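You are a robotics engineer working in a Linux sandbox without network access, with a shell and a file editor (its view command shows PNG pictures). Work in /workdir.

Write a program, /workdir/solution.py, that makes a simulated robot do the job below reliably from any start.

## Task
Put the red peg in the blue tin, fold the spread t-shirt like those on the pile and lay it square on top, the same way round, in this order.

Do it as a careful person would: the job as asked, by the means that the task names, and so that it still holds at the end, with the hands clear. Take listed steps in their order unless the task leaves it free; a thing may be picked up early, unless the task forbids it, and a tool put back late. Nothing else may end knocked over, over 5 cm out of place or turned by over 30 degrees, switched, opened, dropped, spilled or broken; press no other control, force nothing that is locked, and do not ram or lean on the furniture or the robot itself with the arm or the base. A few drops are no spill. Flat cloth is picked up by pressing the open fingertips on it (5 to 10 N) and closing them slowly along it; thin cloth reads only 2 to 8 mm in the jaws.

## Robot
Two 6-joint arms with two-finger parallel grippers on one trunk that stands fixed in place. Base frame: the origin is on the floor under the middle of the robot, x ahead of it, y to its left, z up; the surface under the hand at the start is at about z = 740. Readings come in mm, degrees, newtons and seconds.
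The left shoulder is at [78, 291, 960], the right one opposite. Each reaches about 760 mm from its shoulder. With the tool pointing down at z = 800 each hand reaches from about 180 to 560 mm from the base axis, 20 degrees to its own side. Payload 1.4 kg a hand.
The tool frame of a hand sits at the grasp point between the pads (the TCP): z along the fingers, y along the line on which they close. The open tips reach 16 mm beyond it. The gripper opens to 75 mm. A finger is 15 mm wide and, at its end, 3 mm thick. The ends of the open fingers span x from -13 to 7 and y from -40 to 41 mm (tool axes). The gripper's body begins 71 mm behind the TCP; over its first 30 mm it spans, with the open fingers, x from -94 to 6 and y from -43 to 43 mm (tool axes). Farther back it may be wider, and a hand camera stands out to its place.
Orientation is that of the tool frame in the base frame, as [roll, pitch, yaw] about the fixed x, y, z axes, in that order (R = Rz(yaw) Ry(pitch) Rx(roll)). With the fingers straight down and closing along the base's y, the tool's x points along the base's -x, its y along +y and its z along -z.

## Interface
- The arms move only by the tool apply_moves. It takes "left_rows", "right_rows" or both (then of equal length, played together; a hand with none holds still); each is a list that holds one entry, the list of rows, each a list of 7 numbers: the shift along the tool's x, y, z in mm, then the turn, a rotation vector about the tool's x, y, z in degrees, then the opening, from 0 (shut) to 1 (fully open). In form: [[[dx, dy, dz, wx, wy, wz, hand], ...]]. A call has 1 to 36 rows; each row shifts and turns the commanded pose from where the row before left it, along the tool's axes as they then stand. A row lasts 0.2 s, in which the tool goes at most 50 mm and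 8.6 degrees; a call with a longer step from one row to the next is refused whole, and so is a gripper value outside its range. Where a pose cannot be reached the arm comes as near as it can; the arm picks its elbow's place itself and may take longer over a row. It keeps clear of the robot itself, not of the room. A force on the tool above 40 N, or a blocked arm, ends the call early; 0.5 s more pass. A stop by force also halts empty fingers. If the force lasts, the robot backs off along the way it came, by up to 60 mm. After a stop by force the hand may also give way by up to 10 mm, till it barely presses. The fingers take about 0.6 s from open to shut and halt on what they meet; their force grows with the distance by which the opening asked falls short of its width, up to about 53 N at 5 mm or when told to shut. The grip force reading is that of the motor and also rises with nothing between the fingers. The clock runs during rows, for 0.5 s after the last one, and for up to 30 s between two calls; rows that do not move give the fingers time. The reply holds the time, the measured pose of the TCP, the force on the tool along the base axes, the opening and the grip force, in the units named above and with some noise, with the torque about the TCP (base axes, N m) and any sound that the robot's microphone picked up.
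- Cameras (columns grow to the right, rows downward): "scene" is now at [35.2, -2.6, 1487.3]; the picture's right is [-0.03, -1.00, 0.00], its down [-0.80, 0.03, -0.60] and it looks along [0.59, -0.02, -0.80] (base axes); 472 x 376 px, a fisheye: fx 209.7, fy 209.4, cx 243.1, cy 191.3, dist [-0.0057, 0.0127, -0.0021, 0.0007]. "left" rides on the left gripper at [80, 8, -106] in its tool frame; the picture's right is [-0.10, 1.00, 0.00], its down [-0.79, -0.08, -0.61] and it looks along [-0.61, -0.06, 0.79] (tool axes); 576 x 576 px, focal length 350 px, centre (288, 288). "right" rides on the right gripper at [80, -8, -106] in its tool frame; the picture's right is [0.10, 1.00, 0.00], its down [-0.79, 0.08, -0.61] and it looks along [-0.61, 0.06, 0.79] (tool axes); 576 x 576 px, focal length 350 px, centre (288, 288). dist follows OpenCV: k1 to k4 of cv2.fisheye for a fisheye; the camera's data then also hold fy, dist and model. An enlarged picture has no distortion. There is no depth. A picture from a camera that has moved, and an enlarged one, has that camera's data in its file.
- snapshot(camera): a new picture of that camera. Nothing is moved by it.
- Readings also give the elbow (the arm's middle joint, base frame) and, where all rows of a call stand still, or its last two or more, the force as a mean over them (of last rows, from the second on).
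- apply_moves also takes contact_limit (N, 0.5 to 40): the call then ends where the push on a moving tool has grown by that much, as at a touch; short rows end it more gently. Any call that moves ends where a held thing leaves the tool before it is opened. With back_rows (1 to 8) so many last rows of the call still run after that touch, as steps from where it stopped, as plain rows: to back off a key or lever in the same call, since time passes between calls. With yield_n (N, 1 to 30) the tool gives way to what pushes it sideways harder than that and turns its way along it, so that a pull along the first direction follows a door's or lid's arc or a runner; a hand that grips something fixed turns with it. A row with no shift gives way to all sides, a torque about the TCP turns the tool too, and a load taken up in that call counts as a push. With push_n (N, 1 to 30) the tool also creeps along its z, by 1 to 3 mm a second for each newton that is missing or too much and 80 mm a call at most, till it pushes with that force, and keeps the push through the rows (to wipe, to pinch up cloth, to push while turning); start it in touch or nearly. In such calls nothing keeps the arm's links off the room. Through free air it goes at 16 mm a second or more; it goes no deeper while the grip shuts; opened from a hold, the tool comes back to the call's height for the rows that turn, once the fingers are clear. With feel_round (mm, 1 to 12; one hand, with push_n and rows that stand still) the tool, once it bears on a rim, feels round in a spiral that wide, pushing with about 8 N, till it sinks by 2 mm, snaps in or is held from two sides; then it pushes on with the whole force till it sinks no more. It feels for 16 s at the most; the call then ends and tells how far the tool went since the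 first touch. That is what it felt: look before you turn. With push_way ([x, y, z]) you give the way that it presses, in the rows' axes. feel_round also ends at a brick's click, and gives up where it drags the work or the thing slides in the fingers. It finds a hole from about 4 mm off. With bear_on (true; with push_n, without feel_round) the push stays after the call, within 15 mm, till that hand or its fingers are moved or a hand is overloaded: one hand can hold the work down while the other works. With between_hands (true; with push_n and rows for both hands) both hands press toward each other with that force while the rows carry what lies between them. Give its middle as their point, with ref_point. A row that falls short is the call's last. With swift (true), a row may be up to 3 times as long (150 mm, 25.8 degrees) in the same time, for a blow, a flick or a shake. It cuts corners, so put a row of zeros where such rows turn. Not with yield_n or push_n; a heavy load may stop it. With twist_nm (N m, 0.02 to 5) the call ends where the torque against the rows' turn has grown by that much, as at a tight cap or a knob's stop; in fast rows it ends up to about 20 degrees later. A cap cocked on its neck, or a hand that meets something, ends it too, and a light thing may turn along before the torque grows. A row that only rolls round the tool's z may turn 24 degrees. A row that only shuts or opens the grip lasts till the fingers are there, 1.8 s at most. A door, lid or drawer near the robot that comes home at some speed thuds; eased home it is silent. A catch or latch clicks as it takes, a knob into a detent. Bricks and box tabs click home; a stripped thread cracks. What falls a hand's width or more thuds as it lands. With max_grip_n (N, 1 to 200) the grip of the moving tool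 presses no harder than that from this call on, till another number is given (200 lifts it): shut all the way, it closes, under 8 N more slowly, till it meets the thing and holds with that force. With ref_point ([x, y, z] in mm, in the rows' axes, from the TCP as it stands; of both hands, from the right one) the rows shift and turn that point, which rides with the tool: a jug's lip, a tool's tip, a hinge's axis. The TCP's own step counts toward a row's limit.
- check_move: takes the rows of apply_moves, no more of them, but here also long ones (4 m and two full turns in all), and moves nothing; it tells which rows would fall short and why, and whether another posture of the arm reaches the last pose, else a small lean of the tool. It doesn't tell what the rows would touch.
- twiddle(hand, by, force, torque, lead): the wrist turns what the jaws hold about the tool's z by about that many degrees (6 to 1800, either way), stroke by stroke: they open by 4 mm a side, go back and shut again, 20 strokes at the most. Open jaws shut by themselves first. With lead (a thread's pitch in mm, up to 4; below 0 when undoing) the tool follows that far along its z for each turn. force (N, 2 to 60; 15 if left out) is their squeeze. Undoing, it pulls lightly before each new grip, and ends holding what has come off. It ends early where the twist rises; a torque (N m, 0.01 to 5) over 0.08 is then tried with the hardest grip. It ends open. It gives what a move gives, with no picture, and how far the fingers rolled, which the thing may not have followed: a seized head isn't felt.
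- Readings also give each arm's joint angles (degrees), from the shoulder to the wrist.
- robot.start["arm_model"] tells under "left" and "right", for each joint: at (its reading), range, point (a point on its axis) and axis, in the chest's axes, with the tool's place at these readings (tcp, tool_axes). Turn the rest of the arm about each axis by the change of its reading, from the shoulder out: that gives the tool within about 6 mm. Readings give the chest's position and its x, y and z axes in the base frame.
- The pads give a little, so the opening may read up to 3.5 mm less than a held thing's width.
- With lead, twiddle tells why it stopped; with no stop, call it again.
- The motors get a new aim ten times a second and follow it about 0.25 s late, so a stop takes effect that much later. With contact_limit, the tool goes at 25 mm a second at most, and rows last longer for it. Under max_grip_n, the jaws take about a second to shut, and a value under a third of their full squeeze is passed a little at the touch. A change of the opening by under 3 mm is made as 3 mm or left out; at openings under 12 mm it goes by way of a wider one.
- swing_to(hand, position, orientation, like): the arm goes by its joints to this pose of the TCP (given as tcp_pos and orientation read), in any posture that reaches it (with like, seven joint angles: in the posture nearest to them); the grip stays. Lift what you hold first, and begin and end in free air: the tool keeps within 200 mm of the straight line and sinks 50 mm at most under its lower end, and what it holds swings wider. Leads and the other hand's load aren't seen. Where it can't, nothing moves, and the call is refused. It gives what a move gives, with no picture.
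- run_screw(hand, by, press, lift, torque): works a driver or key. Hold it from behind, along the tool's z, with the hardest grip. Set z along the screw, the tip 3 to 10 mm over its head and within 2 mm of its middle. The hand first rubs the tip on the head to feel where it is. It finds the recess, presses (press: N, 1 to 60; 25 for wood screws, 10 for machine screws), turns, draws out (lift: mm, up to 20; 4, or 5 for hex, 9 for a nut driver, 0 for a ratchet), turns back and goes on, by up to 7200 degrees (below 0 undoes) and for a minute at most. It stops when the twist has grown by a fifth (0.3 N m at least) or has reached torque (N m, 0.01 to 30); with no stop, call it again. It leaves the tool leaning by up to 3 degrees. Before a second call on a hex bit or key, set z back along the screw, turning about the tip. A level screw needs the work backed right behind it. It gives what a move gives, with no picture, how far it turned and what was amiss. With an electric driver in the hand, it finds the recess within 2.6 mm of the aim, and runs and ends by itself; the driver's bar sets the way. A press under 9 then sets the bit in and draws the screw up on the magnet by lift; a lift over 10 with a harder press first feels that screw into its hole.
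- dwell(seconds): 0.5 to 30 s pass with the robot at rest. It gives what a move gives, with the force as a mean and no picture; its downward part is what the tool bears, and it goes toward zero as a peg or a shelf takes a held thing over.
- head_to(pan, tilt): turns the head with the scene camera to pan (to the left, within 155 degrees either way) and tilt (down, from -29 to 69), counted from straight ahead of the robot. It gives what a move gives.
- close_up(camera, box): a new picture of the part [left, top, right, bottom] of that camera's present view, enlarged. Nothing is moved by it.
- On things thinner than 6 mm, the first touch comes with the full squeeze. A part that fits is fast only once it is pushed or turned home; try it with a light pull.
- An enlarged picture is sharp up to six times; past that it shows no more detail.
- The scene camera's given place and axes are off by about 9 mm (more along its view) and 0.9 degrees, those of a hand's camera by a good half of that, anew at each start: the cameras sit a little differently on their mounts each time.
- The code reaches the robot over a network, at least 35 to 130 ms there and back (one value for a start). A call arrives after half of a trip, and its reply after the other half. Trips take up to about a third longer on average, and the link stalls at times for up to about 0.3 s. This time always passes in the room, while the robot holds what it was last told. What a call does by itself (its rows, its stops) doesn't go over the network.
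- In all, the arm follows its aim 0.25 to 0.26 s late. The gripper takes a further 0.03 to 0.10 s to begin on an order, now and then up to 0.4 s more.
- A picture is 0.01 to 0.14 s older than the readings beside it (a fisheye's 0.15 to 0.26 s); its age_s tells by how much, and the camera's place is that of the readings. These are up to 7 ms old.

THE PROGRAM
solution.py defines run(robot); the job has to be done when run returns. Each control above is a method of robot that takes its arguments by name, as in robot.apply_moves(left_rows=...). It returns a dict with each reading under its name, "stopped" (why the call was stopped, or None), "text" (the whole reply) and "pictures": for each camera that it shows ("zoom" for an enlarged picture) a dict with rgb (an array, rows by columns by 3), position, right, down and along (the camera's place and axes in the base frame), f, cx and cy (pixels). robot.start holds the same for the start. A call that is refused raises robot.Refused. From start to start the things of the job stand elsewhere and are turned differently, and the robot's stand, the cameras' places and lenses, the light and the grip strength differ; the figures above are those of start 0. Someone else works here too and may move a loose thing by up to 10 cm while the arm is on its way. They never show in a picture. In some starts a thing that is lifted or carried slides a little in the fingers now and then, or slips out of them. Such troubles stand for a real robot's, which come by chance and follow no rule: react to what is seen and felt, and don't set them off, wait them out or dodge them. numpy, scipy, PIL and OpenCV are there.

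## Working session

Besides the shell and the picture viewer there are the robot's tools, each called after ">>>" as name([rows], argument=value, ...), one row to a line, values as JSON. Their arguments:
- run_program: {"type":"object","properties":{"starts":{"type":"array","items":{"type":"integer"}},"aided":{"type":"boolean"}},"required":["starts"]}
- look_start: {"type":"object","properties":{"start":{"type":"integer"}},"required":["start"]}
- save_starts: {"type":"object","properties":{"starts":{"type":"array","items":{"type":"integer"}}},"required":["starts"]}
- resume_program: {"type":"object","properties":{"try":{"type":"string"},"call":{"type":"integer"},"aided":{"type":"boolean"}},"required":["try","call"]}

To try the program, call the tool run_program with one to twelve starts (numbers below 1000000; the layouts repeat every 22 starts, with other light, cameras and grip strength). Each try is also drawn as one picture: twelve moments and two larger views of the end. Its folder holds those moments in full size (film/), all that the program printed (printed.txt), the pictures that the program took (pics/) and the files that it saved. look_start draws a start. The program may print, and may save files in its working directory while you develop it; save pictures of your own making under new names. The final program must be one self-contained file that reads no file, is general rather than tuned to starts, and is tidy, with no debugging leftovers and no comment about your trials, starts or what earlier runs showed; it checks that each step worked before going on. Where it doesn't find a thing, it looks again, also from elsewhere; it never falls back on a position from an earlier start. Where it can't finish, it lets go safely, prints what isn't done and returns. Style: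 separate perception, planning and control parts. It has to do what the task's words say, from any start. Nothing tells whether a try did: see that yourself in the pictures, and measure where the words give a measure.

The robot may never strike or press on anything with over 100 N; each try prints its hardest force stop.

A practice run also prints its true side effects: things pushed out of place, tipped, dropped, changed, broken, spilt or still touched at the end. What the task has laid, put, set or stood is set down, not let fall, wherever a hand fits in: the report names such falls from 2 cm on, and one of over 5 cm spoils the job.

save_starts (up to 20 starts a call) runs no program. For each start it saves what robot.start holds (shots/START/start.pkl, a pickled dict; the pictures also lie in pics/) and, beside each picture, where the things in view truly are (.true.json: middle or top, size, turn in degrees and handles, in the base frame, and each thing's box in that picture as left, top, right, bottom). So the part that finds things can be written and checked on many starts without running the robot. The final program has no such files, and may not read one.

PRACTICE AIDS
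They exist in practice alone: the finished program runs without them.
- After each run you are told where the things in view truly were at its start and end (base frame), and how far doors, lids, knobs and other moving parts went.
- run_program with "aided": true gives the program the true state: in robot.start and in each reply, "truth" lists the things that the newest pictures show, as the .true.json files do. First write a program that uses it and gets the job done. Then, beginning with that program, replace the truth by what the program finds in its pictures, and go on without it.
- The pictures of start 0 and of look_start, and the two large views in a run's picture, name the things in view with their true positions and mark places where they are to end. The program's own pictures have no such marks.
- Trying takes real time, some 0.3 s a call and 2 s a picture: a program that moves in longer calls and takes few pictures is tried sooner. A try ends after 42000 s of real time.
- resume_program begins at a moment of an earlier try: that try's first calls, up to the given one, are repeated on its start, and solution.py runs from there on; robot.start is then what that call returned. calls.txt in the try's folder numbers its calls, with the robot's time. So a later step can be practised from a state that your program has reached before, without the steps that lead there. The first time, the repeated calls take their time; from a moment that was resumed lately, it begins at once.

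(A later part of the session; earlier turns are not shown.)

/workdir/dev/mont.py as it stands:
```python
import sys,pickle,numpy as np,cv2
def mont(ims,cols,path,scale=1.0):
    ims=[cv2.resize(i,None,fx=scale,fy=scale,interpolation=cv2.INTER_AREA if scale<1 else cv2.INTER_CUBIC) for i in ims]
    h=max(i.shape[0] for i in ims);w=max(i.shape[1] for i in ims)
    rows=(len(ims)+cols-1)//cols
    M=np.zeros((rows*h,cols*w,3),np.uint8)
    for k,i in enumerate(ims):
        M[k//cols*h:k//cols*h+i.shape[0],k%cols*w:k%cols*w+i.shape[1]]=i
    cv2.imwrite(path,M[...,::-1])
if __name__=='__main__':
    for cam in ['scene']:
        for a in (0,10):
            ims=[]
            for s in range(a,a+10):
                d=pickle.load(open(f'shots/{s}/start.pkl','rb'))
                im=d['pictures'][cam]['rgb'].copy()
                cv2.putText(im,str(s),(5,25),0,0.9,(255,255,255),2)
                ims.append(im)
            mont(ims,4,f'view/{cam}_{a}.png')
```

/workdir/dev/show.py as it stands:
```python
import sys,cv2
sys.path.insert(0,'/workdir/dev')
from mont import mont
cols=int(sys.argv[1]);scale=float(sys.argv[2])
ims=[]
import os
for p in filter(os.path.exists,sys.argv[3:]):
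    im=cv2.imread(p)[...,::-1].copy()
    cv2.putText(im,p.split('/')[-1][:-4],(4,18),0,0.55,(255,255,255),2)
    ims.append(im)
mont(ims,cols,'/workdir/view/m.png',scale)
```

```bash
cd /workdir; cat solution.py; cat dev/harness.py; cat dev/relay.py; cat dev/rep.py
```

```text
import sys; sys.path.insert(0,'/workdir/dev')
from harness import *
def run(robot):
    m=load();steps(m,robot,ALL)
"""development wrapper: loads src/*.py, logs to a file, keeps checkpoints"""
import glob,os,pickle,time,sys,types,traceback,numpy as np,cv2
np.set_printoptions(precision=1,suppress=True,linewidth=220,legacy='1.25')
def load():
    m=types.ModuleType('prog');sys.modules['prog']=m
    src=''.join(open(f).read() for f in sorted(glob.glob('/workdir/dev/src/*.py')))
    exec(compile(src,'prog','exec'),m.__dict__);m.T0=time.time();m.JOB=None;m.REC=[];m.NP=0
    import linecache;linecache.cache['prog']=(len(src),None,src.splitlines(True),'prog')
    def fmt(a):
        if isinstance(a,dict): return '{'+' '.join(f'{k[0]}:{fmt(v)}' for k,v in a.items())+'}'
        if isinstance(a,(tuple,list)): return '('+' '.join(fmt(v) for v in a)+')'
        if isinstance(a,(float,np.floating)): return '%.2f'%a if abs(a)<3 else '%.1f'%a
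        return str(a)
    def note(*a):
        with open('log.txt','a') as f: f.write('t=%s w=%.0f '%(m.JOB.rig.reading['clock'] if m.JOB else '',time.time()-m.T0)+' '.join(fmt(v) for v in a)+'\n')
    def peek(job,frame,flat=False,size=270,ratio=.6,name=None,z=748.,slab=None):
        if getattr(m,'DRY',0): return
        u,v=np.meshgrid([-size,size],[-size*ratio,size*ratio]);P=frame.point(u.ravel(),v.ravel(),z)
        if not flat: P=np.r_[P,frame.point(np.array([-size,size]),np.zeros(2),1050)]
        view=job.eyes.scene(P,0);m.NP+=1;rgb=m.LAST
        if flat:
            U,V=np.meshgrid(np.arange(size,-size,-1.),np.arange(size*ratio,-size*ratio,-1.),indexing='ij')
            uv=np.float32(view.pixels(frame.point(U,V,z))-.5);rgb=cv2.remap(rgb,uv[...,0],uv[...,1],cv2.INTER_LINEAR)
            for k in range(-5,6):
                a=int(size+k*50);b=int(size*ratio+k*50);cv2.line(rgb,(0,a),(8,a),(255,255,255));cv2.line(rgb,(b,0),(b,8),(255,255,255))
            if slab is not None:
                c=frame.local(m.slab_corners(slab));cv2.polylines(rgb,[np.int32(np.c_[size*ratio-c[:,1],size-c[:,0]])],True,(0,255,255))
        cv2.imwrite((name or 'peek%02d'%m.NP)+'.png',rgb[...,::-1])
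    def truth(job):
        if getattr(m,'DRY',0) or 'truth' not in job.rig.reading: return ''
        return sorted([(*t['centre'],t['yaw']+90) for t in job.rig.call('snapshot',camera='scene').get('truth',[]) if 'folded' in t['name'] and 'centre' in t],key=lambda t:-t[2])
    m.truth=truth
    def true_packet(job):
        T=job.rig.call('snapshot',camera='scene')['truth'];p=max([t for t in T if 'folded' in t['name'] and 'centre' in t],key=lambda t:t['centre'][2],default=None)
        if p and p['centre'][2]>765: m.TP=m.Frame(np.array(p['centre'][:2]),p['yaw']+90)
        G=getattr(m,'TP',None) or job.pile.frame.moved(job.pile.length/2)
        for t in T:
            if t['name']=='yellow t-shirt':
                c=G.local(np.array(t['corners']));c=c[np.argsort(np.arctan2(c[:,1],c[:,0]))]
                note('TRUE' if hasattr(m,'TP') else 'TRUE?','neck',G.local(np.array(t['neck'])).round().astype(int).tolist(),'NR FR FL NL',c.round().astype(int).tolist(),'own',G.local(np.array(t['own_corners'])).round().astype(int).tolist(),int(t['top_z']),t['lies_open'])
    m.true_packet=true_packet
    def inspect(job,name='above'):
        if getattr(m,'DRY',0): return
        rig,pile=job.rig,job.pile;F=pile.frame.moved(pile.length/2);z=pile.top+18
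        if 'truth' in rig.reading: true_packet(job)
        if not getattr(m,'MOSAIC',0): return
        U,V=np.meshgrid(np.arange(160,-160,-1.),np.arange(144,-144,-1.),indexing='ij');P=F.point(U,V,z);acc=np.zeros(U.shape+(3,));W=np.zeros(U.shape)+1e-30
        for u,v in ((-70,0),(30,-60),(130,0),(30,60)):
            try: rig.travel({'right':m.lookout(job.arms['right'],F.point(u,v,z),250)},75)
            except m.Trouble: continue
            view=job.eyes.hand('right');uv=np.float32(view.pixels(P)-.5);rgb=cv2.remap(m.LAST,uv[...,0],uv[...,1],cv2.INTER_LINEAR)*1.
            ok=(uv.min(-1)>0)&(uv.max(-1)<575)&((uv[...,1]<255)|(abs(uv[...,0]-300)<45)&(uv[...,1]<330));w=ok*np.exp(-((U-u)**2+(V-v)**2)/1500)
            rgb*=200/max(np.percentile(rgb[ok&(abs(U)<100)&(abs(V)<80)][:,0],60),20);acc+=rgb*w[...,None];W+=w
        job.hands.park('right');rgb=np.uint8(np.clip(acc/W[...,None],0,255));c=F.local(m.slab_corners(pile._replace(frame=F.moved(-114.5),length=229,width=189)))
        for a in c: cv2.drawMarker(rgb,(int(144-a[1]),int(160-a[0])),(0,255,255),cv2.MARKER_CROSS,30)
        cv2.imwrite(name+'.png',rgb[...,::-1])
    m.inspect=inspect
    play=m.Rig.play
    def played(self,aims,*a,**k):
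        try: play(self,aims,*a,**k)
        except m.Trouble:
            note('STOP',{h:(self.pose(h).tip,self.reading[h+'_contact_force']) for h in aims});raise
        if not getattr(m,'DRY',0):
            with open('track.txt','a') as f:
                for h in aims: print(int(h=='left'),self.reading['clock'],*np.round(np.r_[self.arms[h].solve(self.command[h])[0],self.joints(h),self.sense[h],self.arms[h].loads(self.joints(h)),self.gap(h)],2),file=f)
    m.Rig.play=played
    call=m.Rig.call
    def logged(self,name,**k):
        t,c=time.time(),self.reading['clock'];r=call(self,name,**k)
        if not getattr(m,'DRY',0):
            extra=[l for l in r['text'].splitlines() if not l.startswith(('left_','right_','clock','chest','head '))]
            with open('calls.log','a') as f: f.write('%s t=%.1f dt=%.1f real=%.0f rows=%s %s\n'%(name,self.reading['clock'],self.reading['clock']-c,time.time()-t,[len(v[0]) for a,v in k.items() if a.endswith('_rows')],' | '.join(extra)[:400]))
        return r
    m.Rig.call=logged
    init=m.View.__init__
    def keep(self,pic): m.LAST=pic['rgb'];init(self,pic)
    m.View.__init__=keep
    m.note=note;m.peek=peek;m.record=lambda *a:(m.REC.append(a),pickle.dump(m.REC,open('rec.pkl','wb')))
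    return m
def key(r): return (r['clock'],tuple(r['left_tcp_pos']),tuple(r['right_tcp_pos']))
def save(m,job,name):
    job.rig.call('dwell',seconds=.5)
    r=job.rig.robot;job.rig.robot=None;rd=job.rig.reading;job.rig.reading={k:v for k,v in rd.items() if k!='pictures'}
    pickle.dump(job,open(f'ck_{name}_{rd["clock"]}.pkl','wb'));job.rig.robot=r;m.note('checkpoint',name)
def begin(m,robot):
    if robot.start['clock']<.5: m.JOB=m.Job(robot);return m.JOB,None
    best=None
    for f in glob.glob('/workdir/runs/*/ck_*.pkl'):
        if abs(float(f.split('_')[-1][:-4])-robot.start['clock'])>1.5: continue
        j=pickle.load(open(f,"rb"));d=sum(np.abs(np.subtract(j.rig.reading[h+'_joint angles'],robot.start[h+'_joint angles'])).sum() for h in m.HANDS)+abs(j.rig.reading['clock']-robot.start['clock'])
        if best is None or d<best[0]: best=(d,j,f)
    d,j,f=best;j.rig.robot=robot;j.rig.reading=robot.start;m.JOB=j;m.note('resumed',f,d)
    return j,f.split('_')[-2]
def steps(m,robot,names):
    job,done=begin(m,robot)
    try:
        for n in names[[x.replace('_','') for x in names].index(done)+1 if done else 0:]:
            job.persist(getattr(job,n),3);save(m,job,n.replace('_',''))
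    except Exception as e:
        m.note(traceback.format_exc());print('FAILED',repr(e)[:300])
ALL=['get_ready','peg_to_tin','fold_half','fetch_pile','fold_sides','check_laid','return_pile']
def start_number():
    import re;return int(re.search(r'start(\d+)',os.getcwd()).group(1))
def pic(f):
    import json;d=json.load(open(f+'.json'));d['rgb']=cv2.imread(f+'.png')[...,::-1].copy();return d
class DryRobot:
    """kinematic stand-in: the joints are where they are aimed; every picture is the given one"""
    def __init__(s,m,job,picture): s.m,s.job,s.pic,s.n,s.rows=m,job,picture,0,0
    def __getattr__(s,name):
        def call(**k):
            s.n+=1;s.rows+=max([len(v[0]) for a,v in k.items() if a.endswith('_rows') and isinstance(v,list)]+[0])
            return dict(text='',stopped=None,pictures={c:s.pic for c in ('zoom','scene','left','right')})
        return call
def dry_job(m,ck,picture):
    m.Slab.__new__.__defaults__=(0,)
    j=pickle.load(open(glob.glob(ck)[0],'rb'));j.rig.robot=DryRobot(m,j,pic(picture));m.JOB=j;m.DRY=1
    m.Rig.true_joints=lambda s,h:s.aim[h];m.Rig.joints=lambda s,h:s.aim[h]-s.arms[h].error(s.aim[h])
    m.note=lambda *a:print('   ',*a);os.chdir('/tmp');return j
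"""lay the side fold several times without letting go, with pictures"""
from harness import *
def relay(robot,variants,watch=(0,),release=True,deeper=0):
    m=load();job,_=begin(m,robot);rig=job.rig;UP=m.UP
    def grab(view,P):
        uv=np.float32(view.pixels(P)-.5);return cv2.remap(m.LAST,uv[...,0],uv[...,1],1)[...,::-1].copy()
    try:
        job.track_pile(job.pile.frame);length,print_at=job.find_doubled();top=job.pile.top
        def plan(v):
            old={k:getattr(m.SideFold,k) for k in v}
            for k in v: setattr(m.SideFold,k,v[k])
            f=m.SideFold(job.arms,job.shirt,length,job.pile.width+6).plan(job.doubled,target,top)
            for k in v: setattr(m.SideFold,k,old[k])
            return f
        target=job.pile.frame.moved((job.pile.length-length)/2+5);F=job.pile.frame.moved(job.pile.length/2)
        def look(name):
            V,H=np.meshgrid(np.arange(150,-150,-1.3),np.arange(300,-50,-1.3));P=target.point(0*V,V,top+H)
            view=job.eyes.scene(np.r_[P[::40,::40].reshape(-1,3),m.slab_corners(job.pile)],6);a=grab(view,P)
            b=grab(job.eyes.hand('left'),P)
            for im in (a,b):
                for v in (-94.5,94.5): cv2.drawMarker(im,(int((150-v)/1.3),int(300/1.3)),(255,255,0),0,14)
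            cv2.imwrite(name+'.png',np.r_[a,b[60:]])
        fold=plan(variants[0]);job.hands.hover(fold.paths,fold.opening);job.hands.pinch(fold.paths,fold.opening,deeper)
        follow=rig.follow;last=None
        for k,v in enumerate(variants):
            fold=plan(v);n=[0];s0=fold.stops[0]
            if k:
                rig.follow({h:m.part(p,np.s_[-2:ls0-2:-1]) for h,p in last.items()})
                P={h:m.part(p,np.s_[s0-4:]) for h,p in fold.paths.items()};stops=fold.stops-s0+4
            else: P,stops=fold.paths,fold.stops
            if k in watch:
                def f(*a,**kw): follow(*a,**kw);n[0]+=1;look('lay%d_%d'%(k,n[0]))
                rig.follow=f
            job.hands.carry(P,stops);rig.follow=follow;last,ls0=fold.paths,s0
            m.peek(job,F,True,160,.9,'held%d'%k,top+22,job.pile)
            if 'truth' in rig.reading: m.true_packet(job)
        if release:
            job.hands.let_go(fold.away);job.hands.park();m.peek(job,F,True,160,.9,'packet',top+22,job.pile)
            if 'truth' in rig.reading: m.true_packet(job)
    except Exception as e:
        m.note(traceback.format_exc());print('FAILED',repr(e)[:300])
import sys,glob,re,subprocess
ds=sorted(glob.glob('/workdir/runs/%s_*'%sys.argv[1]))
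for d in ds:
    L=[l.split(' ',2)[-1].strip() for l in open(d+'/log.txt')];g=lambda k:[l for l in L if l.startswith(k)]
    gaps=[re.findall(r'\] ([\d.]+)\)',l) for l in g('pinched')+g('carried')[-1:]]
    print(d.split('start')[1],'len',[l.split(') ')[1].split()[0] for l in g('doubled')][-1:],'gaps',' '.join('/'.join('%.1f'%float(x) for x in a) for a in gaps),'strokes',len(g('stroke')),*[l[13:] for l in g('packet print')],*g('TROUBLE'),*g('Traceback'))
    for l in g('TRUE'): print('    ',l[5:].replace('NR FR FL NL ',''))
subprocess.run(['python3','/workdir/dev/show.py','5','0.85']+[d+'/'+(sys.argv[2] if len(sys.argv)>2 else 'packet')+'.png' for d in ds])
```

```bash
cd /workdir; ls runs | tail -30; tail -25 runs/024_start277/log.txt; tail -12 runs/024_start277/calls.txt
```

```text
018_start220
018_start221
018_start223
018_start228
018_start229
018_start231
018_start237
018_start238
019_start238
020_start247
020_start249
020_start252
020_start254
020_start255
020_start256
020_start258
020_start261
021_start254
022_start254
023_start254
024_start264
024_start265
024_start267
024_start270
024_start274
024_start277
024_start278
024_start279
024_start280
024_start281
t=284.2 w=2799 STOP {l:([414.8 150.7 904.5] (0.00 0.10 -0.50))}
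t=290.4 w=3010 motif [ 7.3 -0.2] -15.0 0.96
t=290.4 w=3015 motif [ 45.3 -29.5] 17.0 0.31
t=290.4 w=3021 motif [104.5 -21. ] -31.0 0.29
t=290.4 w=3021 TROUBLE fold_sides a shirt's print is not to be seen
t=294.4 w=3097 motif [0. 0.] 0.00 0.96
t=294.4 w=3100 motif [ 45.  -31.7] 19.5 0.30
t=294.4 w=3104 motif [ 71.3 -22.5] -43.5 0.29
t=294.4 w=3104 TROUBLE fold_sides a shirt's print is not to be seen
t=298.3 w=3172 Traceback (most recent call last):
  File "/workdir/dev/harness.py", line 98, in steps
    job.persist(getattr(job,n),3);save(m,job,n.replace('_',''))
    ~~~~~~~~~~~^^^^^^^^^^^^^^^^^^
  File "prog", line 1461, in persist
    return step(failed)
  File "prog", line 1723, in fold_sides
    length, print_at = self.find_doubled()
                       ~~~~~~~~~~~~~~~~~^^
  File "prog", line 1686, in find_doubled
    view, motif = self.find_motif(self.doubled.moved(self.pile.length - chest), z)
                  ~~~~~~~~~~~~~~~^^^^^^^^^^^^^^^^^^^^^^^^^^^^^^^^^^^^^^^^^^^^^^^^^
  File "prog", line 1520, in find_motif
    raise Trouble("a shirt's print is not to be seen")
prog.Trouble: a shirt's print is not to be seen

182 290.8 s close_up
183 291.9 s apply_moves
184 292.7 s swing_to
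185 293.6 s apply_moves
186 294.4 s swing_to
187 294.5 s close_up
188 294.6 s close_up
189 294.7 s close_up
190 295.8 s apply_moves
191 296.6 s swing_to
192 297.6 s apply_moves
193 298.3 s swing_to
```

```bash
cd /workdir; grep -n "" runs/024_start277/log.txt | sed -n '1,200p' | cut -c1-260 | tail -62 | head -42; sed -n 150,182p runs/024_start277/calls.log | cut -c1-300
```

```text
14:t=153.6 w=414 misshape 0.63
15:t=153.6 w=416 motif [-1. -0.] 0.00 0.95
16:t=153.6 w=432 places ([443.3   0. ] -90.0) ([ 433.3 -250. ] -15.0) 5.0 (210 289)
17:t=175.1 w=491 motif [0. 0.] 0.00 0.99
18:t=176.7 w=531 pressed {l:([ 1.1 -2.7 10.1] 9.5) r:([ 0.5  0.5 10.2] 9.1)}
19:t=179.7 w=708 pinched {l:([ 3.5 -5.4  2.8] 3.1) r:([-0.1 -0.3 -0.1] 2.70)}
20:t=186.1 w=976 carried {l:([ -5.2   0.  -11.3] 3.1) r:([ 3.3  3.  -1.6] 2.30)}
21:t=187.4 w=1032 carried {l:([-5.  -2.1  2. ] 3.1) r:([ 3.8 -1.  -1.2] 2.30)}
22:t=190.4 w=1140 carried {l:([-6.5  2.7  0.9] 3.1) r:([ 7.  -7.4 -0.9] 2.30)}
23:t=198.4 w=1231 motif [-7. 20.] 0.50 0.97
24:t=198.4 w=1231 doubled ([462.7 124.6] -89.5) 227.3 (69.0 65.0)
25:t=199.7 w=1234 checkpoint foldhalf
26:t=199.7 w=1236 truth ((438.0 -518.0 771.0 -14.0) (446.0 -529.0 750.0 -17.0))
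27:t=199.7 w=1237 motif [1. 0.] 0.00 0.95
28:t=204.3 w=1250 beside -5.2
29:t=211.6 w=1282 motif [8. 2.] -1.50 0.96
30:t=211.6 w=1282 stroke 1 (-17.0 100.0 0.19) did (-10.5 101.4 0.16) at 28.7 90.6 left 183.7
31:t=215.8 w=1293 beside -5.0
32:t=224.7 w=1328 motif [11. -2.] -1.00 0.96
33:t=224.7 w=1328 stroke 1 (-21.2 125.0 -0.02) did (-11.3 122.0 -0.04) at 14.3 91.1 left 57.5
34:t=228.6 w=1340 beside -3.5
35:t=235.5 w=1366 motif [ 3. -1.] -1.50 0.96
36:t=235.5 w=1366 stroke 1 (-6.4 37.4 -0.15) did (-4.0 34.9 -0.18) at -13.2 89.5 left 15.8
37:t=236.8 w=1370 checkpoint fetchpile
38:t=236.8 w=1372 motif [0. 0.] 0.00 0.96
39:t=236.8 w=1373 motif [4. 0.] 0.00 0.97
40:t=236.8 w=1373 doubled ([462.7 124.5] -89.5) 227.3 (69.0 65.0)
41:t=250.5 w=1439 motif [-1.  0.] -0.50 0.97
42:t=251.9 w=1465 pressed {l:([ 3.5 -0.6 12.8] 9.9) r:([ 0.6  1.8 14. ] 6.4)}
43:t=260.5 w=1809 pinched {l:([ 0.  -0.4 -0. ] 7.0) r:([3.6 3.2 2.2] 6.6)}
44:t=269.2 w=2135 carried {l:([ 3.4 -1.2 -2.6] 6.6) r:([-3.4 -0.2 -6.5] 6.2)}
45:t=270.4 w=2180 carried {l:([ 5.8  1.5 -8.9] 6.6) r:([-3.   2.   0.8] 6.2)}
46:t=271.8 w=2229 carried {l:([ 5.2 -5.8  4. ] 6.6) r:([-4.6 -0.2  1.3] 6.2)}
47:t=274.0 w=2311 carried {l:([3.1 1.8 0.1] 6.6) r:([-2.7 -0.5 -1. ] 6.2)}
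48:t=276.4 w=2433 carried {l:([ 2.5  3.2 -2.2] 6.6) r:([-4.   3.2 -0. ] 6.2)}
49:t=277.5 w=2492 carried {l:([ 2.  -3.   6.1] 6.6) r:([-2.5 -1.4  3. ] 6.2)}
50:t=277.5 w=2492 TROUBLE fold_sides the right hand cannot reach where it should go
51:t=284.2 w=2799 STOP {l:([414.8 150.7 904.5] (0.00 0.10 -0.50))}
52:t=290.4 w=3010 motif [ 7.3 -0.2] -15.0 0.96
53:t=290.4 w=3015 motif [ 45.3 -29.5] 17.0 0.31
54:t=290.4 w=3021 motif [104.5 -21. ] -31.0 0.29
55:t=290.4 w=3021 TROUBLE fold_sides a shirt's print is not to be seen
apply_moves t=228.6 dt=1.4 real=4 rows=[4] right joints allow a turn about the tool's z of: [140.0, -100.0]
apply_moves t=231.1 dt=2.5 real=10 rows=[9] right joints allow a turn about the tool's z of: [120.0, -120.0]
apply_moves t=232.2 dt=1.1 real=3 rows=[3] right joints allow a turn about the tool's z of: [120.0, -120.0]
apply_moves t=235.5 dt=3.3 real=11 rows=[13] right joints allow a turn about the tool's z of: [160.0, -90.0]
close_up t=235.5 dt=0.0 real=1 rows=[] 3.49 times; it has an f, cx and cy of its own
close_up t=235.5 dt=0.0 real=1 rows=[] 5.90 times; it has an f, cx and cy of its own
dwell t=236.8 dt=1.3 real=3 rows=[] 
close_up t=236.8 dt=0.0 real=2 rows=[] 3.49 times; it has an f, cx and cy of its own
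close_up t=236.8 dt=0.0 real=1 rows=[] 3.92 times; it has an f, cx and cy of its own
apply_moves t=243.1 dt=6.3 real=15 rows=[24] right joints allow a turn about the tool's z of: [0.0, -30.0]
apply_moves t=248.0 dt=4.9 real=13 rows=[22] left joints allow a turn about the tool's z of: [40.0, -30.0]
apply_moves t=249.0 dt=1.0 real=8 rows=[2, 2] left joints allow a turn about the tool's z of: [40.0, -50.0] | right joints allow a turn about the tool's z of: [0.0, -10.0]
apply_moves t=249.8 dt=0.8 real=19 rows=[1, 1] left joints allow a turn about the tool's z of: [40.0, -50.0] | right joints allow a turn about the tool's z of: [10.0, -10.0]
apply_moves t=250.5 dt=0.7 real=8 rows=[1] left joints allow a turn about the tool's z of: [40.0, -50.0]
close_up t=250.5 dt=0.0 real=1 rows=[] 3.93 times; it has an f, cx and cy of its own
apply_moves t=251.9 dt=1.4 real=26 rows=[3, 3] left joints allow a turn about the tool's z of: [40.0, -50.0] | right joints allow a turn about the tool's z of: [0.0, -20.0]
apply_moves t=260.5 dt=8.6 real=345 rows=[12, 12] left joints allow a turn about the tool's z of: [40.0, -40.0] | right joints allow a turn about the tool's z of: [0.0, -30.0]
apply_moves t=268.3 dt=7.8 real=287 rows=[36, 36] left joints allow a turn about the tool's z of: [160.0, -70.0] | right joints allow a turn about the tool's z of: [70.0, -160.0]
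apply_moves t=269.2 dt=0.9 real=39 rows=[1, 1] left joints allow a turn about the tool's z of: [160.0, -70.0] | right joints allow a turn about the tool's z of: [70.0, -160.0]
apply_moves t=270.4 dt=1.2 real=45 rows=[3, 3] left joints allow a turn about the tool's z of: [170.0, -60.0] | right joints allow a turn about the tool's z of: [80.0, -160.0]
apply_moves t=271.8 dt=1.4 real=49 rows=[3, 3] left joints allow a turn about the tool's z of: [30.0, -60.0] | right joints allow a turn about the tool's z of: [90.0, -140.0]
apply_moves t=274.0 dt=2.2 real=83 rows=[7, 7] left joints allow a turn about the tool's z of: [20.0, -50.0] | right joints allow a turn about the tool's z of: [110.0, -130.0]
apply_moves t=276.4 dt=2.4 real=121 rows=[9, 9] left joints allow a turn about the tool's z of: [170.0, -70.0] | right joints allow a turn about the tool's z of: [90.0, -150.0]
apply_moves t=277.5 dt=1.1 real=60 rows=[3, 3] left joints allow a turn about the tool's z of: [160.0, -70.0] | right joints allow a turn about the tool's z of: [90.0, -150.0]
apply_moves t=278.9 dt=1.4 real=73 rows=[4] left joints allow a turn about the tool's z of: [160.0, -70.0]
apply_moves t=280.3 dt=1.4 real=62 rows=[4] right joints allow a turn about the tool's z of: [90.0, -150.0]
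apply_moves t=284.2 dt=3.9 real=172 rows=[20] left joints allow a turn about the tool's z of: [140.0, -100.0] | stopped in row 13 (left hand): the held thing left the tool; the commanded pose is now the measured one
swing_to t=285.3 dt=1.1 real=34 rows=[] 
apply_moves t=289.6 dt=4.3 real=153 rows=[19] right joints allow a turn about the tool's z of: [160.0, -90.0]
swing_to t=290.4 dt=0.8 real=21 rows=[] 
close_up t=290.4 dt=0.0 real=3 rows=[] 3.49 times; it has an f, cx and cy of its own
close_up t=290.4 dt=0.0 real=5 rows=[] 3.92 times; it has an f, cx and cy of its own
close_up t=290.4 dt=0.0 real=6 rows=[] 2.77 times; it has an f, cx and cy of its own
```

```bash
cd /workdir; python3 dev/rep.py 024
```

```text
264 len ['237.6'] gaps 2.2/2.9 4.6/8.3 4.2/7.8 strokes 8 off [-0.3 -1.4] 4.0 27.6 TROUBLE fetch_pile a move ended early: stopped in row 3 (right hand): the force on the tool passed its limit at 40 N (the readings are from after the stop); the commanded pose is now the measured one TROUBLE return_pile a move ended early: stopped in row 3 (right hand): the force on the tool passed its limit at 40 N (the readings are from after the stop); the commanded pose is now the measured one TROUBLE return_pile a move ended early: stopped in row 3 (right hand): the force on the tool passed its limit at 40 N (the readings are from after the stop); the commanded pose is now the measured one
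     neck (109 1) ((-109 -57) (106 -87) (90 103) (-112 91)) own ((33 79) (71 3) (24 31) (18 -13)) 834 0.29
265 len ['219.9'] gaps 3.3/3.3 8.1/6.3 4.4/5.9 strokes 8 off [ 7.7 -3.5] 5.5 15.5
     neck (105 14) ((-88 -117) (103 -87) (79 118) (-100 103)) own ((79 118) (63 -21) (21 7) (20 24)) 819 0.32
267 len ['223.2'] gaps 2.9/3.4 5.0/5.0 4.6/4.4 strokes 6 off [-0.6  0.9] 1.50 29.9
     neck (102 1) ((-79 -95) (88 -96) (100 92) (-105 91)) own ((95 41) (102 -9) (-2 25) (7 -31)) 828 0.28
270 len ['231.5'] gaps 2.2/3.6 3.6/5.4 3.2/5.0 strokes 9 off [ 3.6 -4. ] 10.0 29.8
     neck (108 16) ((-102 -50) (111 -85) (94 96) (-114 87)) own ((88 38) (104 -7) (44 33) (12 -27)) 829 0.27
274 len ['225.9'] gaps 2.5/3.1 7.6/5.2 6.5/4.4 strokes 8 off [11.3 -8.2] 5.0 32.1
     neck (115 7) ((-84 -81) (114 -94) (94 96) (-104 83)) own ((96 50) (96 -20) (23 34) (29 -22)) 832 0.28
277 len ['227.3'] gaps 3.1/2.7 7.0/6.6 6.6/6.2 strokes 3 TROUBLE fold_sides the right hand cannot reach where it should go TROUBLE fold_sides a shirt's print is not to be seen TROUBLE fold_sides a shirt's print is not to be seen Traceback (most recent call last):
278 len ['229.9'] gaps 2.6/3.6 4.3/6.6 4.0/6.6 strokes 8 off [5.7 4.5] 3.0 22.3
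     neck (110 15) ((-88 -120) (106 -82) (91 100) (-100 92)) own ((99 45) (65 -15) (18 9) (28 -38)) 815 0.31
279 len ['231.5'] gaps 2.8/3.0 8.0/6.5 4.5/6.3 strokes 10 off [10.6 -4.9] 5.5 25.0
     neck (111 9) ((-79 -91) (110 -88) (86 106) (-108 92)) own ((88 52) (84 -13) (32 27) (23 -19)) 831 0.29
280 len ['227.2'] gaps 2.8/3.1 7.6/5.0 4.5/4.8 strokes 11 off [4.6 3.6] 1.00 16.4
     neck (107 16) ((-93 -119) (95 -107) (84 113) (-103 104)) own ((97 70) (72 -37) (27 -6) (19 -10)) 815 0.33
281 len ['223.6'] gaps 3.0/3.0 6.3/4.4 2.6/3.0 strokes 4 TROUBLE fold_sides the right hand does not hold the cloth TROUBLE fold_sides the left hand cannot reach where it should go TROUBLE fold_sides the right hand cannot reach where it should go Traceback (most recent call last):
```

View /workdir/view/m.png

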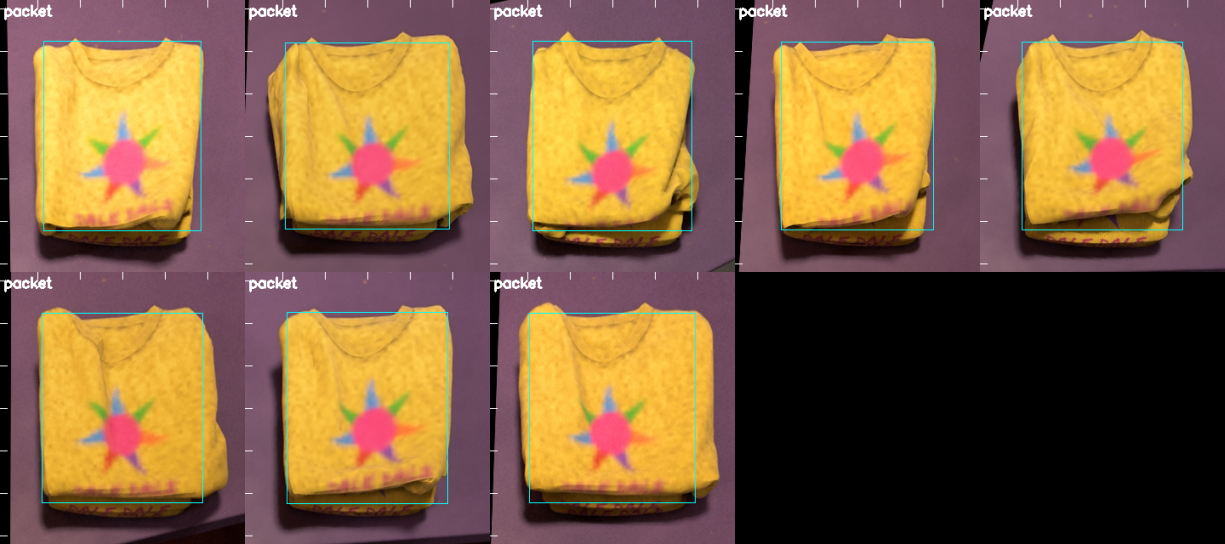

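```bash
cd /workdir; grep -E "beside|STOP|stroke|truth|^t=[0-9.]+ w=[0-9]+ shirt|calibrated" runs/024_start264/log.txt | cut -c1-230; grep -n -B2 "stopped in" runs/024_start264/calls.log | cut -c1-120; for d in runs/024_*; do echo $d $(grep -E " shirt \(" $d/log.txt | sed 's/.*pile//') $(grep beside $d/log.txt | awk '{print $4}'); done
```

```text
t=120.6 w=300 calibrated 0.74 [ 5.6 -3.6 -6.4 -0.1  0.8 -1.7] {l:[-8.4  3.6 19.1] r:[-0.6 -8.4  8.1]} ([ 1.9 -2.4  1.6 -3.7 -0.5  3.4] [-1.6 -1.   0.4  2.2  1.6  1.2])
t=127.4 w=319 shirt ([ 261.6 -171.8] 4.0) 447.0 166.9 258.6 285.4 pile (([ 281.5 -522. ] -5.0) 222.3 185.7 775.8 63.2) [ 392.3 -531.7  775.8]
t=207.2 w=1604 truth ((411.0 -518.0 771.0 -4.0) (421.0 -530.0 750.0 -6.0))
t=211.9 w=1617 beside 1.33
t=213.0 w=1619 STOP {r:([ 396.4 -654.3  752.1] (-3.9 5.1 1.60))}
t=219.8 w=1640 truth ((411.0 -518.0 771.0 -4.0) (421.0 -530.0 750.0 -6.0))
t=224.4 w=1653 beside 2.18
t=232.8 w=1687 stroke 1 (-21.2 125.0 -0.03) did (-12.5 126.0 -0.06) at 14.2 92.8 left 168.5
t=237.2 w=1698 beside -2.36
t=245.4 w=1727 stroke 1 (-21.2 125.0 -0.03) did (-19.2 122.0 0.01) at 14.2 93.8 left 48.1
t=249.0 w=1736 beside -0.67
t=254.8 w=1755 stroke 1 (5.9 34.8 -0.11) did (5.3 31.6 -0.14) at -39.0 91.8 left 6.4
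t=319.1 w=3109 beside -3.2
t=327.9 w=3207 stroke -1 (21.2 -125.0 0.22) did (24.5 -119.2 0.29) at -28.5 88.8 left 168.2
t=333.0 w=3216 beside -2.30
t=341.4 w=3287 stroke -1 (-21.3 -125.0 -0.22) did (-22.1 -116.2 -0.50) at 28.5 85.5 left 91.4
t=345.8 w=3295 beside -3.1
t=352.0 w=3324 stroke 1 (3.4 20.0 0.25) did (3.7 18.8 0.26) at 71.2 92.8 left 80.0
t=356.6 w=3331 beside -2.23
t=363.0 w=3399 stroke -1 (10.4 -62.1 0.16) did (15.7 -68.2 0.19) at -33.2 80.5 left 11.8
t=367.2 w=3409 beside -1.50
t=368.3 w=3412 STOP {r:([ 389.5 -666.   754.1] (-2.00 5.3 1.70))}
t=379.3 w=3449 beside 1.02
t=380.3 w=3452 STOP {r:([ 389.3 -666.3  754.1] (-2.70 4.7 0.80))}
t=391.8 w=3480 beside -5.1
t=397.6 w=3520 stroke 1 (-1.08 6.3 -0.03) did (-0.06 5.5 -0.01) at -23.1 92.8 left 6.8
134-apply_moves t=210.5 dt=3.3 real=8 rows=[12] right joints allow a turn about the tool's z of: [170.0, -70.0]
135-apply_moves t=211.9 dt=1.4 real=3 rows=[4] right joints allow a turn about the tool's z of: [170.0, -70.0]
136:apply_moves t=213.0 dt=1.1 real=3 rows=[17] right joints allow a turn about the tool's z of: [170.0, -70.0] | stops 
--
218-apply_moves t=365.8 dt=2.8 real=6 rows=[10] right joints allow a turn about the tool's z of: [180.0, -60.0] | stops 
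219-apply_moves t=367.2 dt=1.4 real=3 rows=[4] right joints allow a turn about the tool's z of: [180.0, -60.0] | stops s
220:apply_moves t=368.3 dt=1.1 real=2 rows=[6] right joints allow a turn about the tool's z of: [180.0, -60.0] | stops s
--
227-apply_moves t=377.9 dt=2.8 real=10 rows=[10] right joints allow a turn about the tool's z of: [180.0, -60.0] | stops
228-apply_moves t=379.3 dt=1.4 real=5 rows=[4] right joints allow a turn about the tool's z of: [180.0, -60.0] | stops s
229:apply_moves t=380.3 dt=1.0 real=3 rows=[6] right joints allow a turn about the tool's z of: [180.0, -60.0] | stops s
runs/024_start264 (([ 281.5 -522. ] -5.0) 222.3 185.7 775.8 63.2) [ 392.3 -531.7 775.8] 1.33 2.18 -2.36 -0.67 -3.2 -2.30 -3.1 -2.23 -1.50 1.02 -5.1
runs/024_start265 (([ 349.9 -594.4] 16.5) 219.4 192.2 780.7 62.0) [ 455.1 -563.3 780.7] -6.7 -3.4 -0.03 -0.71 1.04 -0.99 -2.78 -2.54
runs/024_start267 (([ 221. -513.3] 1.00) 222.1 187.0 775.7 62.8) [ 332. -511.4 775.7] -5.4 -1.78 -0.19 -2.89 -2.55 -1.58
runs/024_start270 (([ 267. -410.4] -8.5) 221.9 179.9 777.4 63.8) [ 376.8 -426.8 777.4] -3.2 -3.1 -5.4 -3.4 -2.70 -2.16 -2.09 -3.2 -0.57
runs/024_start274 (([ 353.7 -519.5] 15.0) 221.4 189.4 772.9 62.4) [ 460.6 -490.8 772.9] -3.6 -5.5 -1.26 -2.15 -2.40 -0.44 -3.5 -1.82
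runs/024_start277 (([ 331. -488.5] -13.5) 223.4 181.1 777.0 63.8) [ 439.6 -514.6 777. ] -5.2 -5.0 -3.5
runs/024_start278 (([ 319.6 -566.1] 5.0) 222.4 189.8 774.3 63.4) [ 430.3 -556.4 774.3] -6.5 -2.94 -0.63 -2.54 -1.27 -5.5 -2.60 -2.80
runs/024_start279 (([ 380.9 -582.7] -1.00) 224.1 188.5 775.7 64.5) [ 492.9 -584.6 775.7] -5.9 -4.2 -0.20 -1.67 -2.84 -2.26 -1.49 -5.0 -1.09 -6.7
runs/024_start280 (([ 414.1 -636.7] 32.5) 222.4 195.8 778.4 64.3) [ 507.8 -576.9 778.4] -5.8 -5.6 -3.1 -1.39 -4.3 -4.5 -3.8 -4.6 -1.46 -2.88 -2.26
runs/024_start281 (([ 373.8 -637.8] 10.5) 220.3 194.1 777.3 61.3) [ 482.1 -617.8 777.3] -1.62 -3.8 0.35 -2.86
```

```bash
cd /workdir; cat dev/t2.py; cat dev/t4.py; ls dev; nproc; free -g | head -2
```

```text
import sys;sys.path.insert(0,'/workdir/dev')
from harness import *
m=load();d='/workdir/runs/018_start238/';j=dry_job(m,d+'ck_getready*',d+'pics/006_zoom')
j.hands=m.Hands(j.rig);j.home=None
v=j.eyes.corrected(m.View(pic(d+'pics/005_zoom')));a,b=m.find_shirts(v,j.table);print(len(a),len(b))
v=j.eyes.corrected(m.View(pic(d+'pics/006_zoom')));print('misshape',m.misshape(v,j.spread,j.shirt.outline))
v=j.eyes.corrected(m.View(pic(d+'pics/107_zoom')));peg=j.peg_in(v);tin=j.tin_in(v);print(peg,tin)
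st={'in':0};m.Job.peg_in=lambda s,v:peg._replace(frame=m.Frame(tin.centre,0)) if st['in'] else peg;m.Job.tin_in=lambda s,v:tin
m.Rig.gap=lambda s,h:15. if s.opening[h]==0 else s.opening[h]
rp=m.Job.release_peg
def rel(s): rp(s);st['in']=1
m.Job.release_peg=rel
m.Job.find_motif=lambda s,g,z,*a:(v,g);m.lower_edge=lambda *a:62;m.Job.look_down_on=lambda s,sc,mo,z:mo.point(0,0,z);m.Job.check_unmoved=lambda *a:None;m.misshape=lambda *a:0
m.note=lambda *a:None;m.DRY=1
for n in ALL[1:]: getattr(j,n)(0);print(n,j.rig.robot.n,j.rig.robot.rows)
j.hands.withdraw()
for p in m.LOOKOUTS: j.rig.travel({'left':m.lookout(j.arms['left'],p,330)});print(j.rig.aimed('left').tip)
import sys;sys.path.insert(0,'/workdir/dev')
from harness import *
m=load()
for d in sorted(glob.glob('/workdir/runs/02[04]_*'),key=lambda d:(int(d[-3:])%22,d)):
    j=pickle.load(open(glob.glob(d+'/ck_getready*')[0],'rb'));p=j.pile;f=sorted(glob.glob(d+'/pics/*_zoom.png'))[2][:-4]
    v=j.eyes.corrected(m.View(pic(f)));mo=p.frame.moved(p.print_at)
    b=m.border_round(v,mo.point(0,0,p.top));u,w=mo.local(v.on_level(b,p.top-8)).T;be=(u>.5*u.min())&(u<.7*u.max())
    print(int(d[-3:])%22,'%.0f'%p.width,'%.0f'%(-2*np.median(w[be&(w<0)])),'%.0f'%p.print_at,end=' | ')
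print()
os.chdir('/tmp')
for s,D in ((281,m.Frame(np.array([504.9,82.8]),-86.)),(277,None),(278,None),(270,None),(279,None)):
    j=pickle.load(open(glob.glob('/workdir/runs/024_start%d/ck_fetchpile*'%s)[0],'rb'));D=D or j.doubled;t=time.time()
    f=m.SideFold(j.arms,j.shirt,226,j.pile.width+6).plan(D,j.pile.frame.moved(3),j.pile.top)
    for h,p in f.paths.items():
        a=j.arms[h];q,mg=a.solve(p);e=m.part(p,-1);F=j.pile.frame
        print(s,h,'margins',mg[:4],mg.min().round(),mg[-1].round(),'above',[a.solve(m.above(a,m.part(p,0),z))[1].round() for z in (25,65)],'end z axis',F.local(F.origin+100*e.axes[:2,2]),'letgo',a.solve(e._replace(tip=e.tip-30*e.axes[:,2]+25*m.UP))[1].round(),q[-1].round())
__pycache__
cal1.pkl
cal1.py
cal2.pkl
cal2.py
cal3.pkl
cal3.py
cal4.pkl
dry.py
fake.py
fitpush.py
harness.py
lib.py
mont.py
motif_test.py
old1
old2
old3
relay.py
rep.py
show.py
src
t1.py
t2.py
t3.py
t4.py
2
               total        used        free      shared  buff/cache   available
Mem:               3           0           3           0           0           3
```

```bash
cd /workdir; ls runs/02[123]_start254/*.png; grep -h TRUE runs/02[123]_start254/log.txt | cut -c1-200; cat dev/show.py; ls runs/024_start267 runs/024_start267/film; ls runs/024_start267/pics | tail -30 | tr '\n' ' '
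```

```text
runs/021_start254/film.png
runs/021_start254/held0.png
runs/021_start254/held1.png
runs/021_start254/held2.png
runs/021_start254/held3.png
runs/021_start254/lay0_1.png
runs/021_start254/lay0_2.png
runs/021_start254/lay0_3.png
runs/021_start254/lay0_4.png
runs/021_start254/lay0_5.png
runs/021_start254/lay0_6.png
runs/021_start254/lay3_1.png
runs/021_start254/lay3_2.png
runs/021_start254/lay3_3.png
runs/021_start254/lay3_4.png
runs/021_start254/lay3_5.png
runs/021_start254/lay3_6.png
runs/021_start254/packet.png
runs/022_start254/film.png
runs/022_start254/p00.png
runs/022_start254/p01.png
runs/022_start254/p02.png
runs/022_start254/p03.png
runs/022_start254/p04.png
runs/022_start254/p05.png
runs/022_start254/p06.png
runs/022_start254/p07.png
runs/022_start254/p08.png
runs/022_start254/p09.png
runs/022_start254/p10.png
runs/023_start254/film.png
runs/023_start254/held0.png
runs/023_start254/held1.png
runs/023_start254/held2.png
runs/023_start254/packet.png
t=311.9 w=604 TRUE neck (104 6) NR FR FL NL ((-89 -103) (101 -84) (117 60) (-117 79)) own ((87 52) (59 -13) (7 15) (16 -33)) 828 0.29
t=328.5 w=950 TRUE neck (105 3) NR FR FL NL ((-104 -104) (103 -88) (96 78) (-117 76)) own ((82 41) (25 12) (-5 23) (21 -36)) 816 0.31
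t=345.7 w=1281 TRUE neck (107 7) NR FR FL NL ((-113 -91) (103 -93) (97 82) (-119 77)) own ((76 42) (9 24) (3 28) (27 -32)) 815 0.32
t=365.1 w=1675 TRUE neck (105 8) NR FR FL NL ((-111 -92) (106 -82) (94 84) (-121 77)) own ((72 43) (3 33) (31 13) (33 -28)) 822 0.30
t=372.3 w=1734 TRUE neck (105 8) NR FR FL NL ((-111 -93) (106 -82) (81 103) (-120 78)) own ((71 41) (3 33) (31 13) (33 -28)) 822 0.30
t=315.8 w=748 TRUE neck (106 12) NR FR FL NL ((-84 -101) (104 -95) (118 62) (-113 75)) own ((91 50) (70 -21) (12 27) (31 -32)) 828 0.28
t=333.0 w=1203 TRUE neck (106 10) NR FR FL NL ((-105 -84) (101 -97) (117 61) (-114 75)) own ((91 48) (64 -23) (13 26) (26 -34)) 826 0.29
t=350.4 w=1616 TRUE neck (105 6) NR FR FL NL ((-111 -91) (100 -91) (118 57) (-112 80)) own ((91 42) (56 -17) (-4 26) (26 -36)) 820 0.29
t=357.3 w=1685 TRUE neck (106 5) NR FR FL NL ((-89 -110) (99 -91) (89 98) (-111 84)) own ((92 42) (56 -17) (-4 26) (26 -36)) 818 0.30
import sys,cv2
sys.path.insert(0,'/workdir/dev')
from mont import mont
cols=int(sys.argv[1]);scale=float(sys.argv[2])
ims=[]
import os
for p in filter(os.path.exists,sys.argv[3:]):
    im=cv2.imread(p)[...,::-1].copy()
    cv2.putText(im,p.split('/')[-1][:-4],(4,18),0,0.55,(255,255,255),2)
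    ims.append(im)
mont(ims,cols,'/workdir/view/m.png',scale)
runs/024_start267:
calls.log
calls.txt
ck_checklaid_299.0.pkl
ck_fetchpile_237.4.pkl
ck_foldhalf_204.2.pkl
ck_foldsides_290.8.pkl
ck_getready_132.1.pkl
ck_pegtotin_158.3.pkl
ck_returnpile_337.8.pkl
film
film.png
final.png
log.txt
packet.png
pics
piece.png
pile.png
printed.txt
solution.py
track.txt

runs/024_start267/film:
00_0s.png
01_17s.png
02_45s.png
03_68s.png
04_86s.png
05_108s.png
06_139s.png
07_173s.png
08_204s.png
09_244s.png
10_298s.png
11_338s.png
171_zoom.json 171_zoom.png 178_zoom.json 178_zoom.png 179_zoom.json 179_zoom.png 181_zoom.json 181_zoom.png 182_zoom.json 182_zoom.png 190_zoom.json 190_zoom.png 204_zoom.json 204_zoom.png 207_right.json 207_right.png 210_zoom.json 210_zoom.png 211_scene.json 211_scene.png 213_zoom.json 213_zoom.png 219_zoom.json 219_zoom.png 226_zoom.json 226_zoom.png 233_zoom.json 233_zoom.png 234_zoom.json 234_zoom.png 
```

```bash
cd /workdir; python3 dev/show.py 6 0.9 runs/021_start254/lay0_[1-6].png runs/021_start254/lay3_[1-6].png
```

```text
(no output)
```

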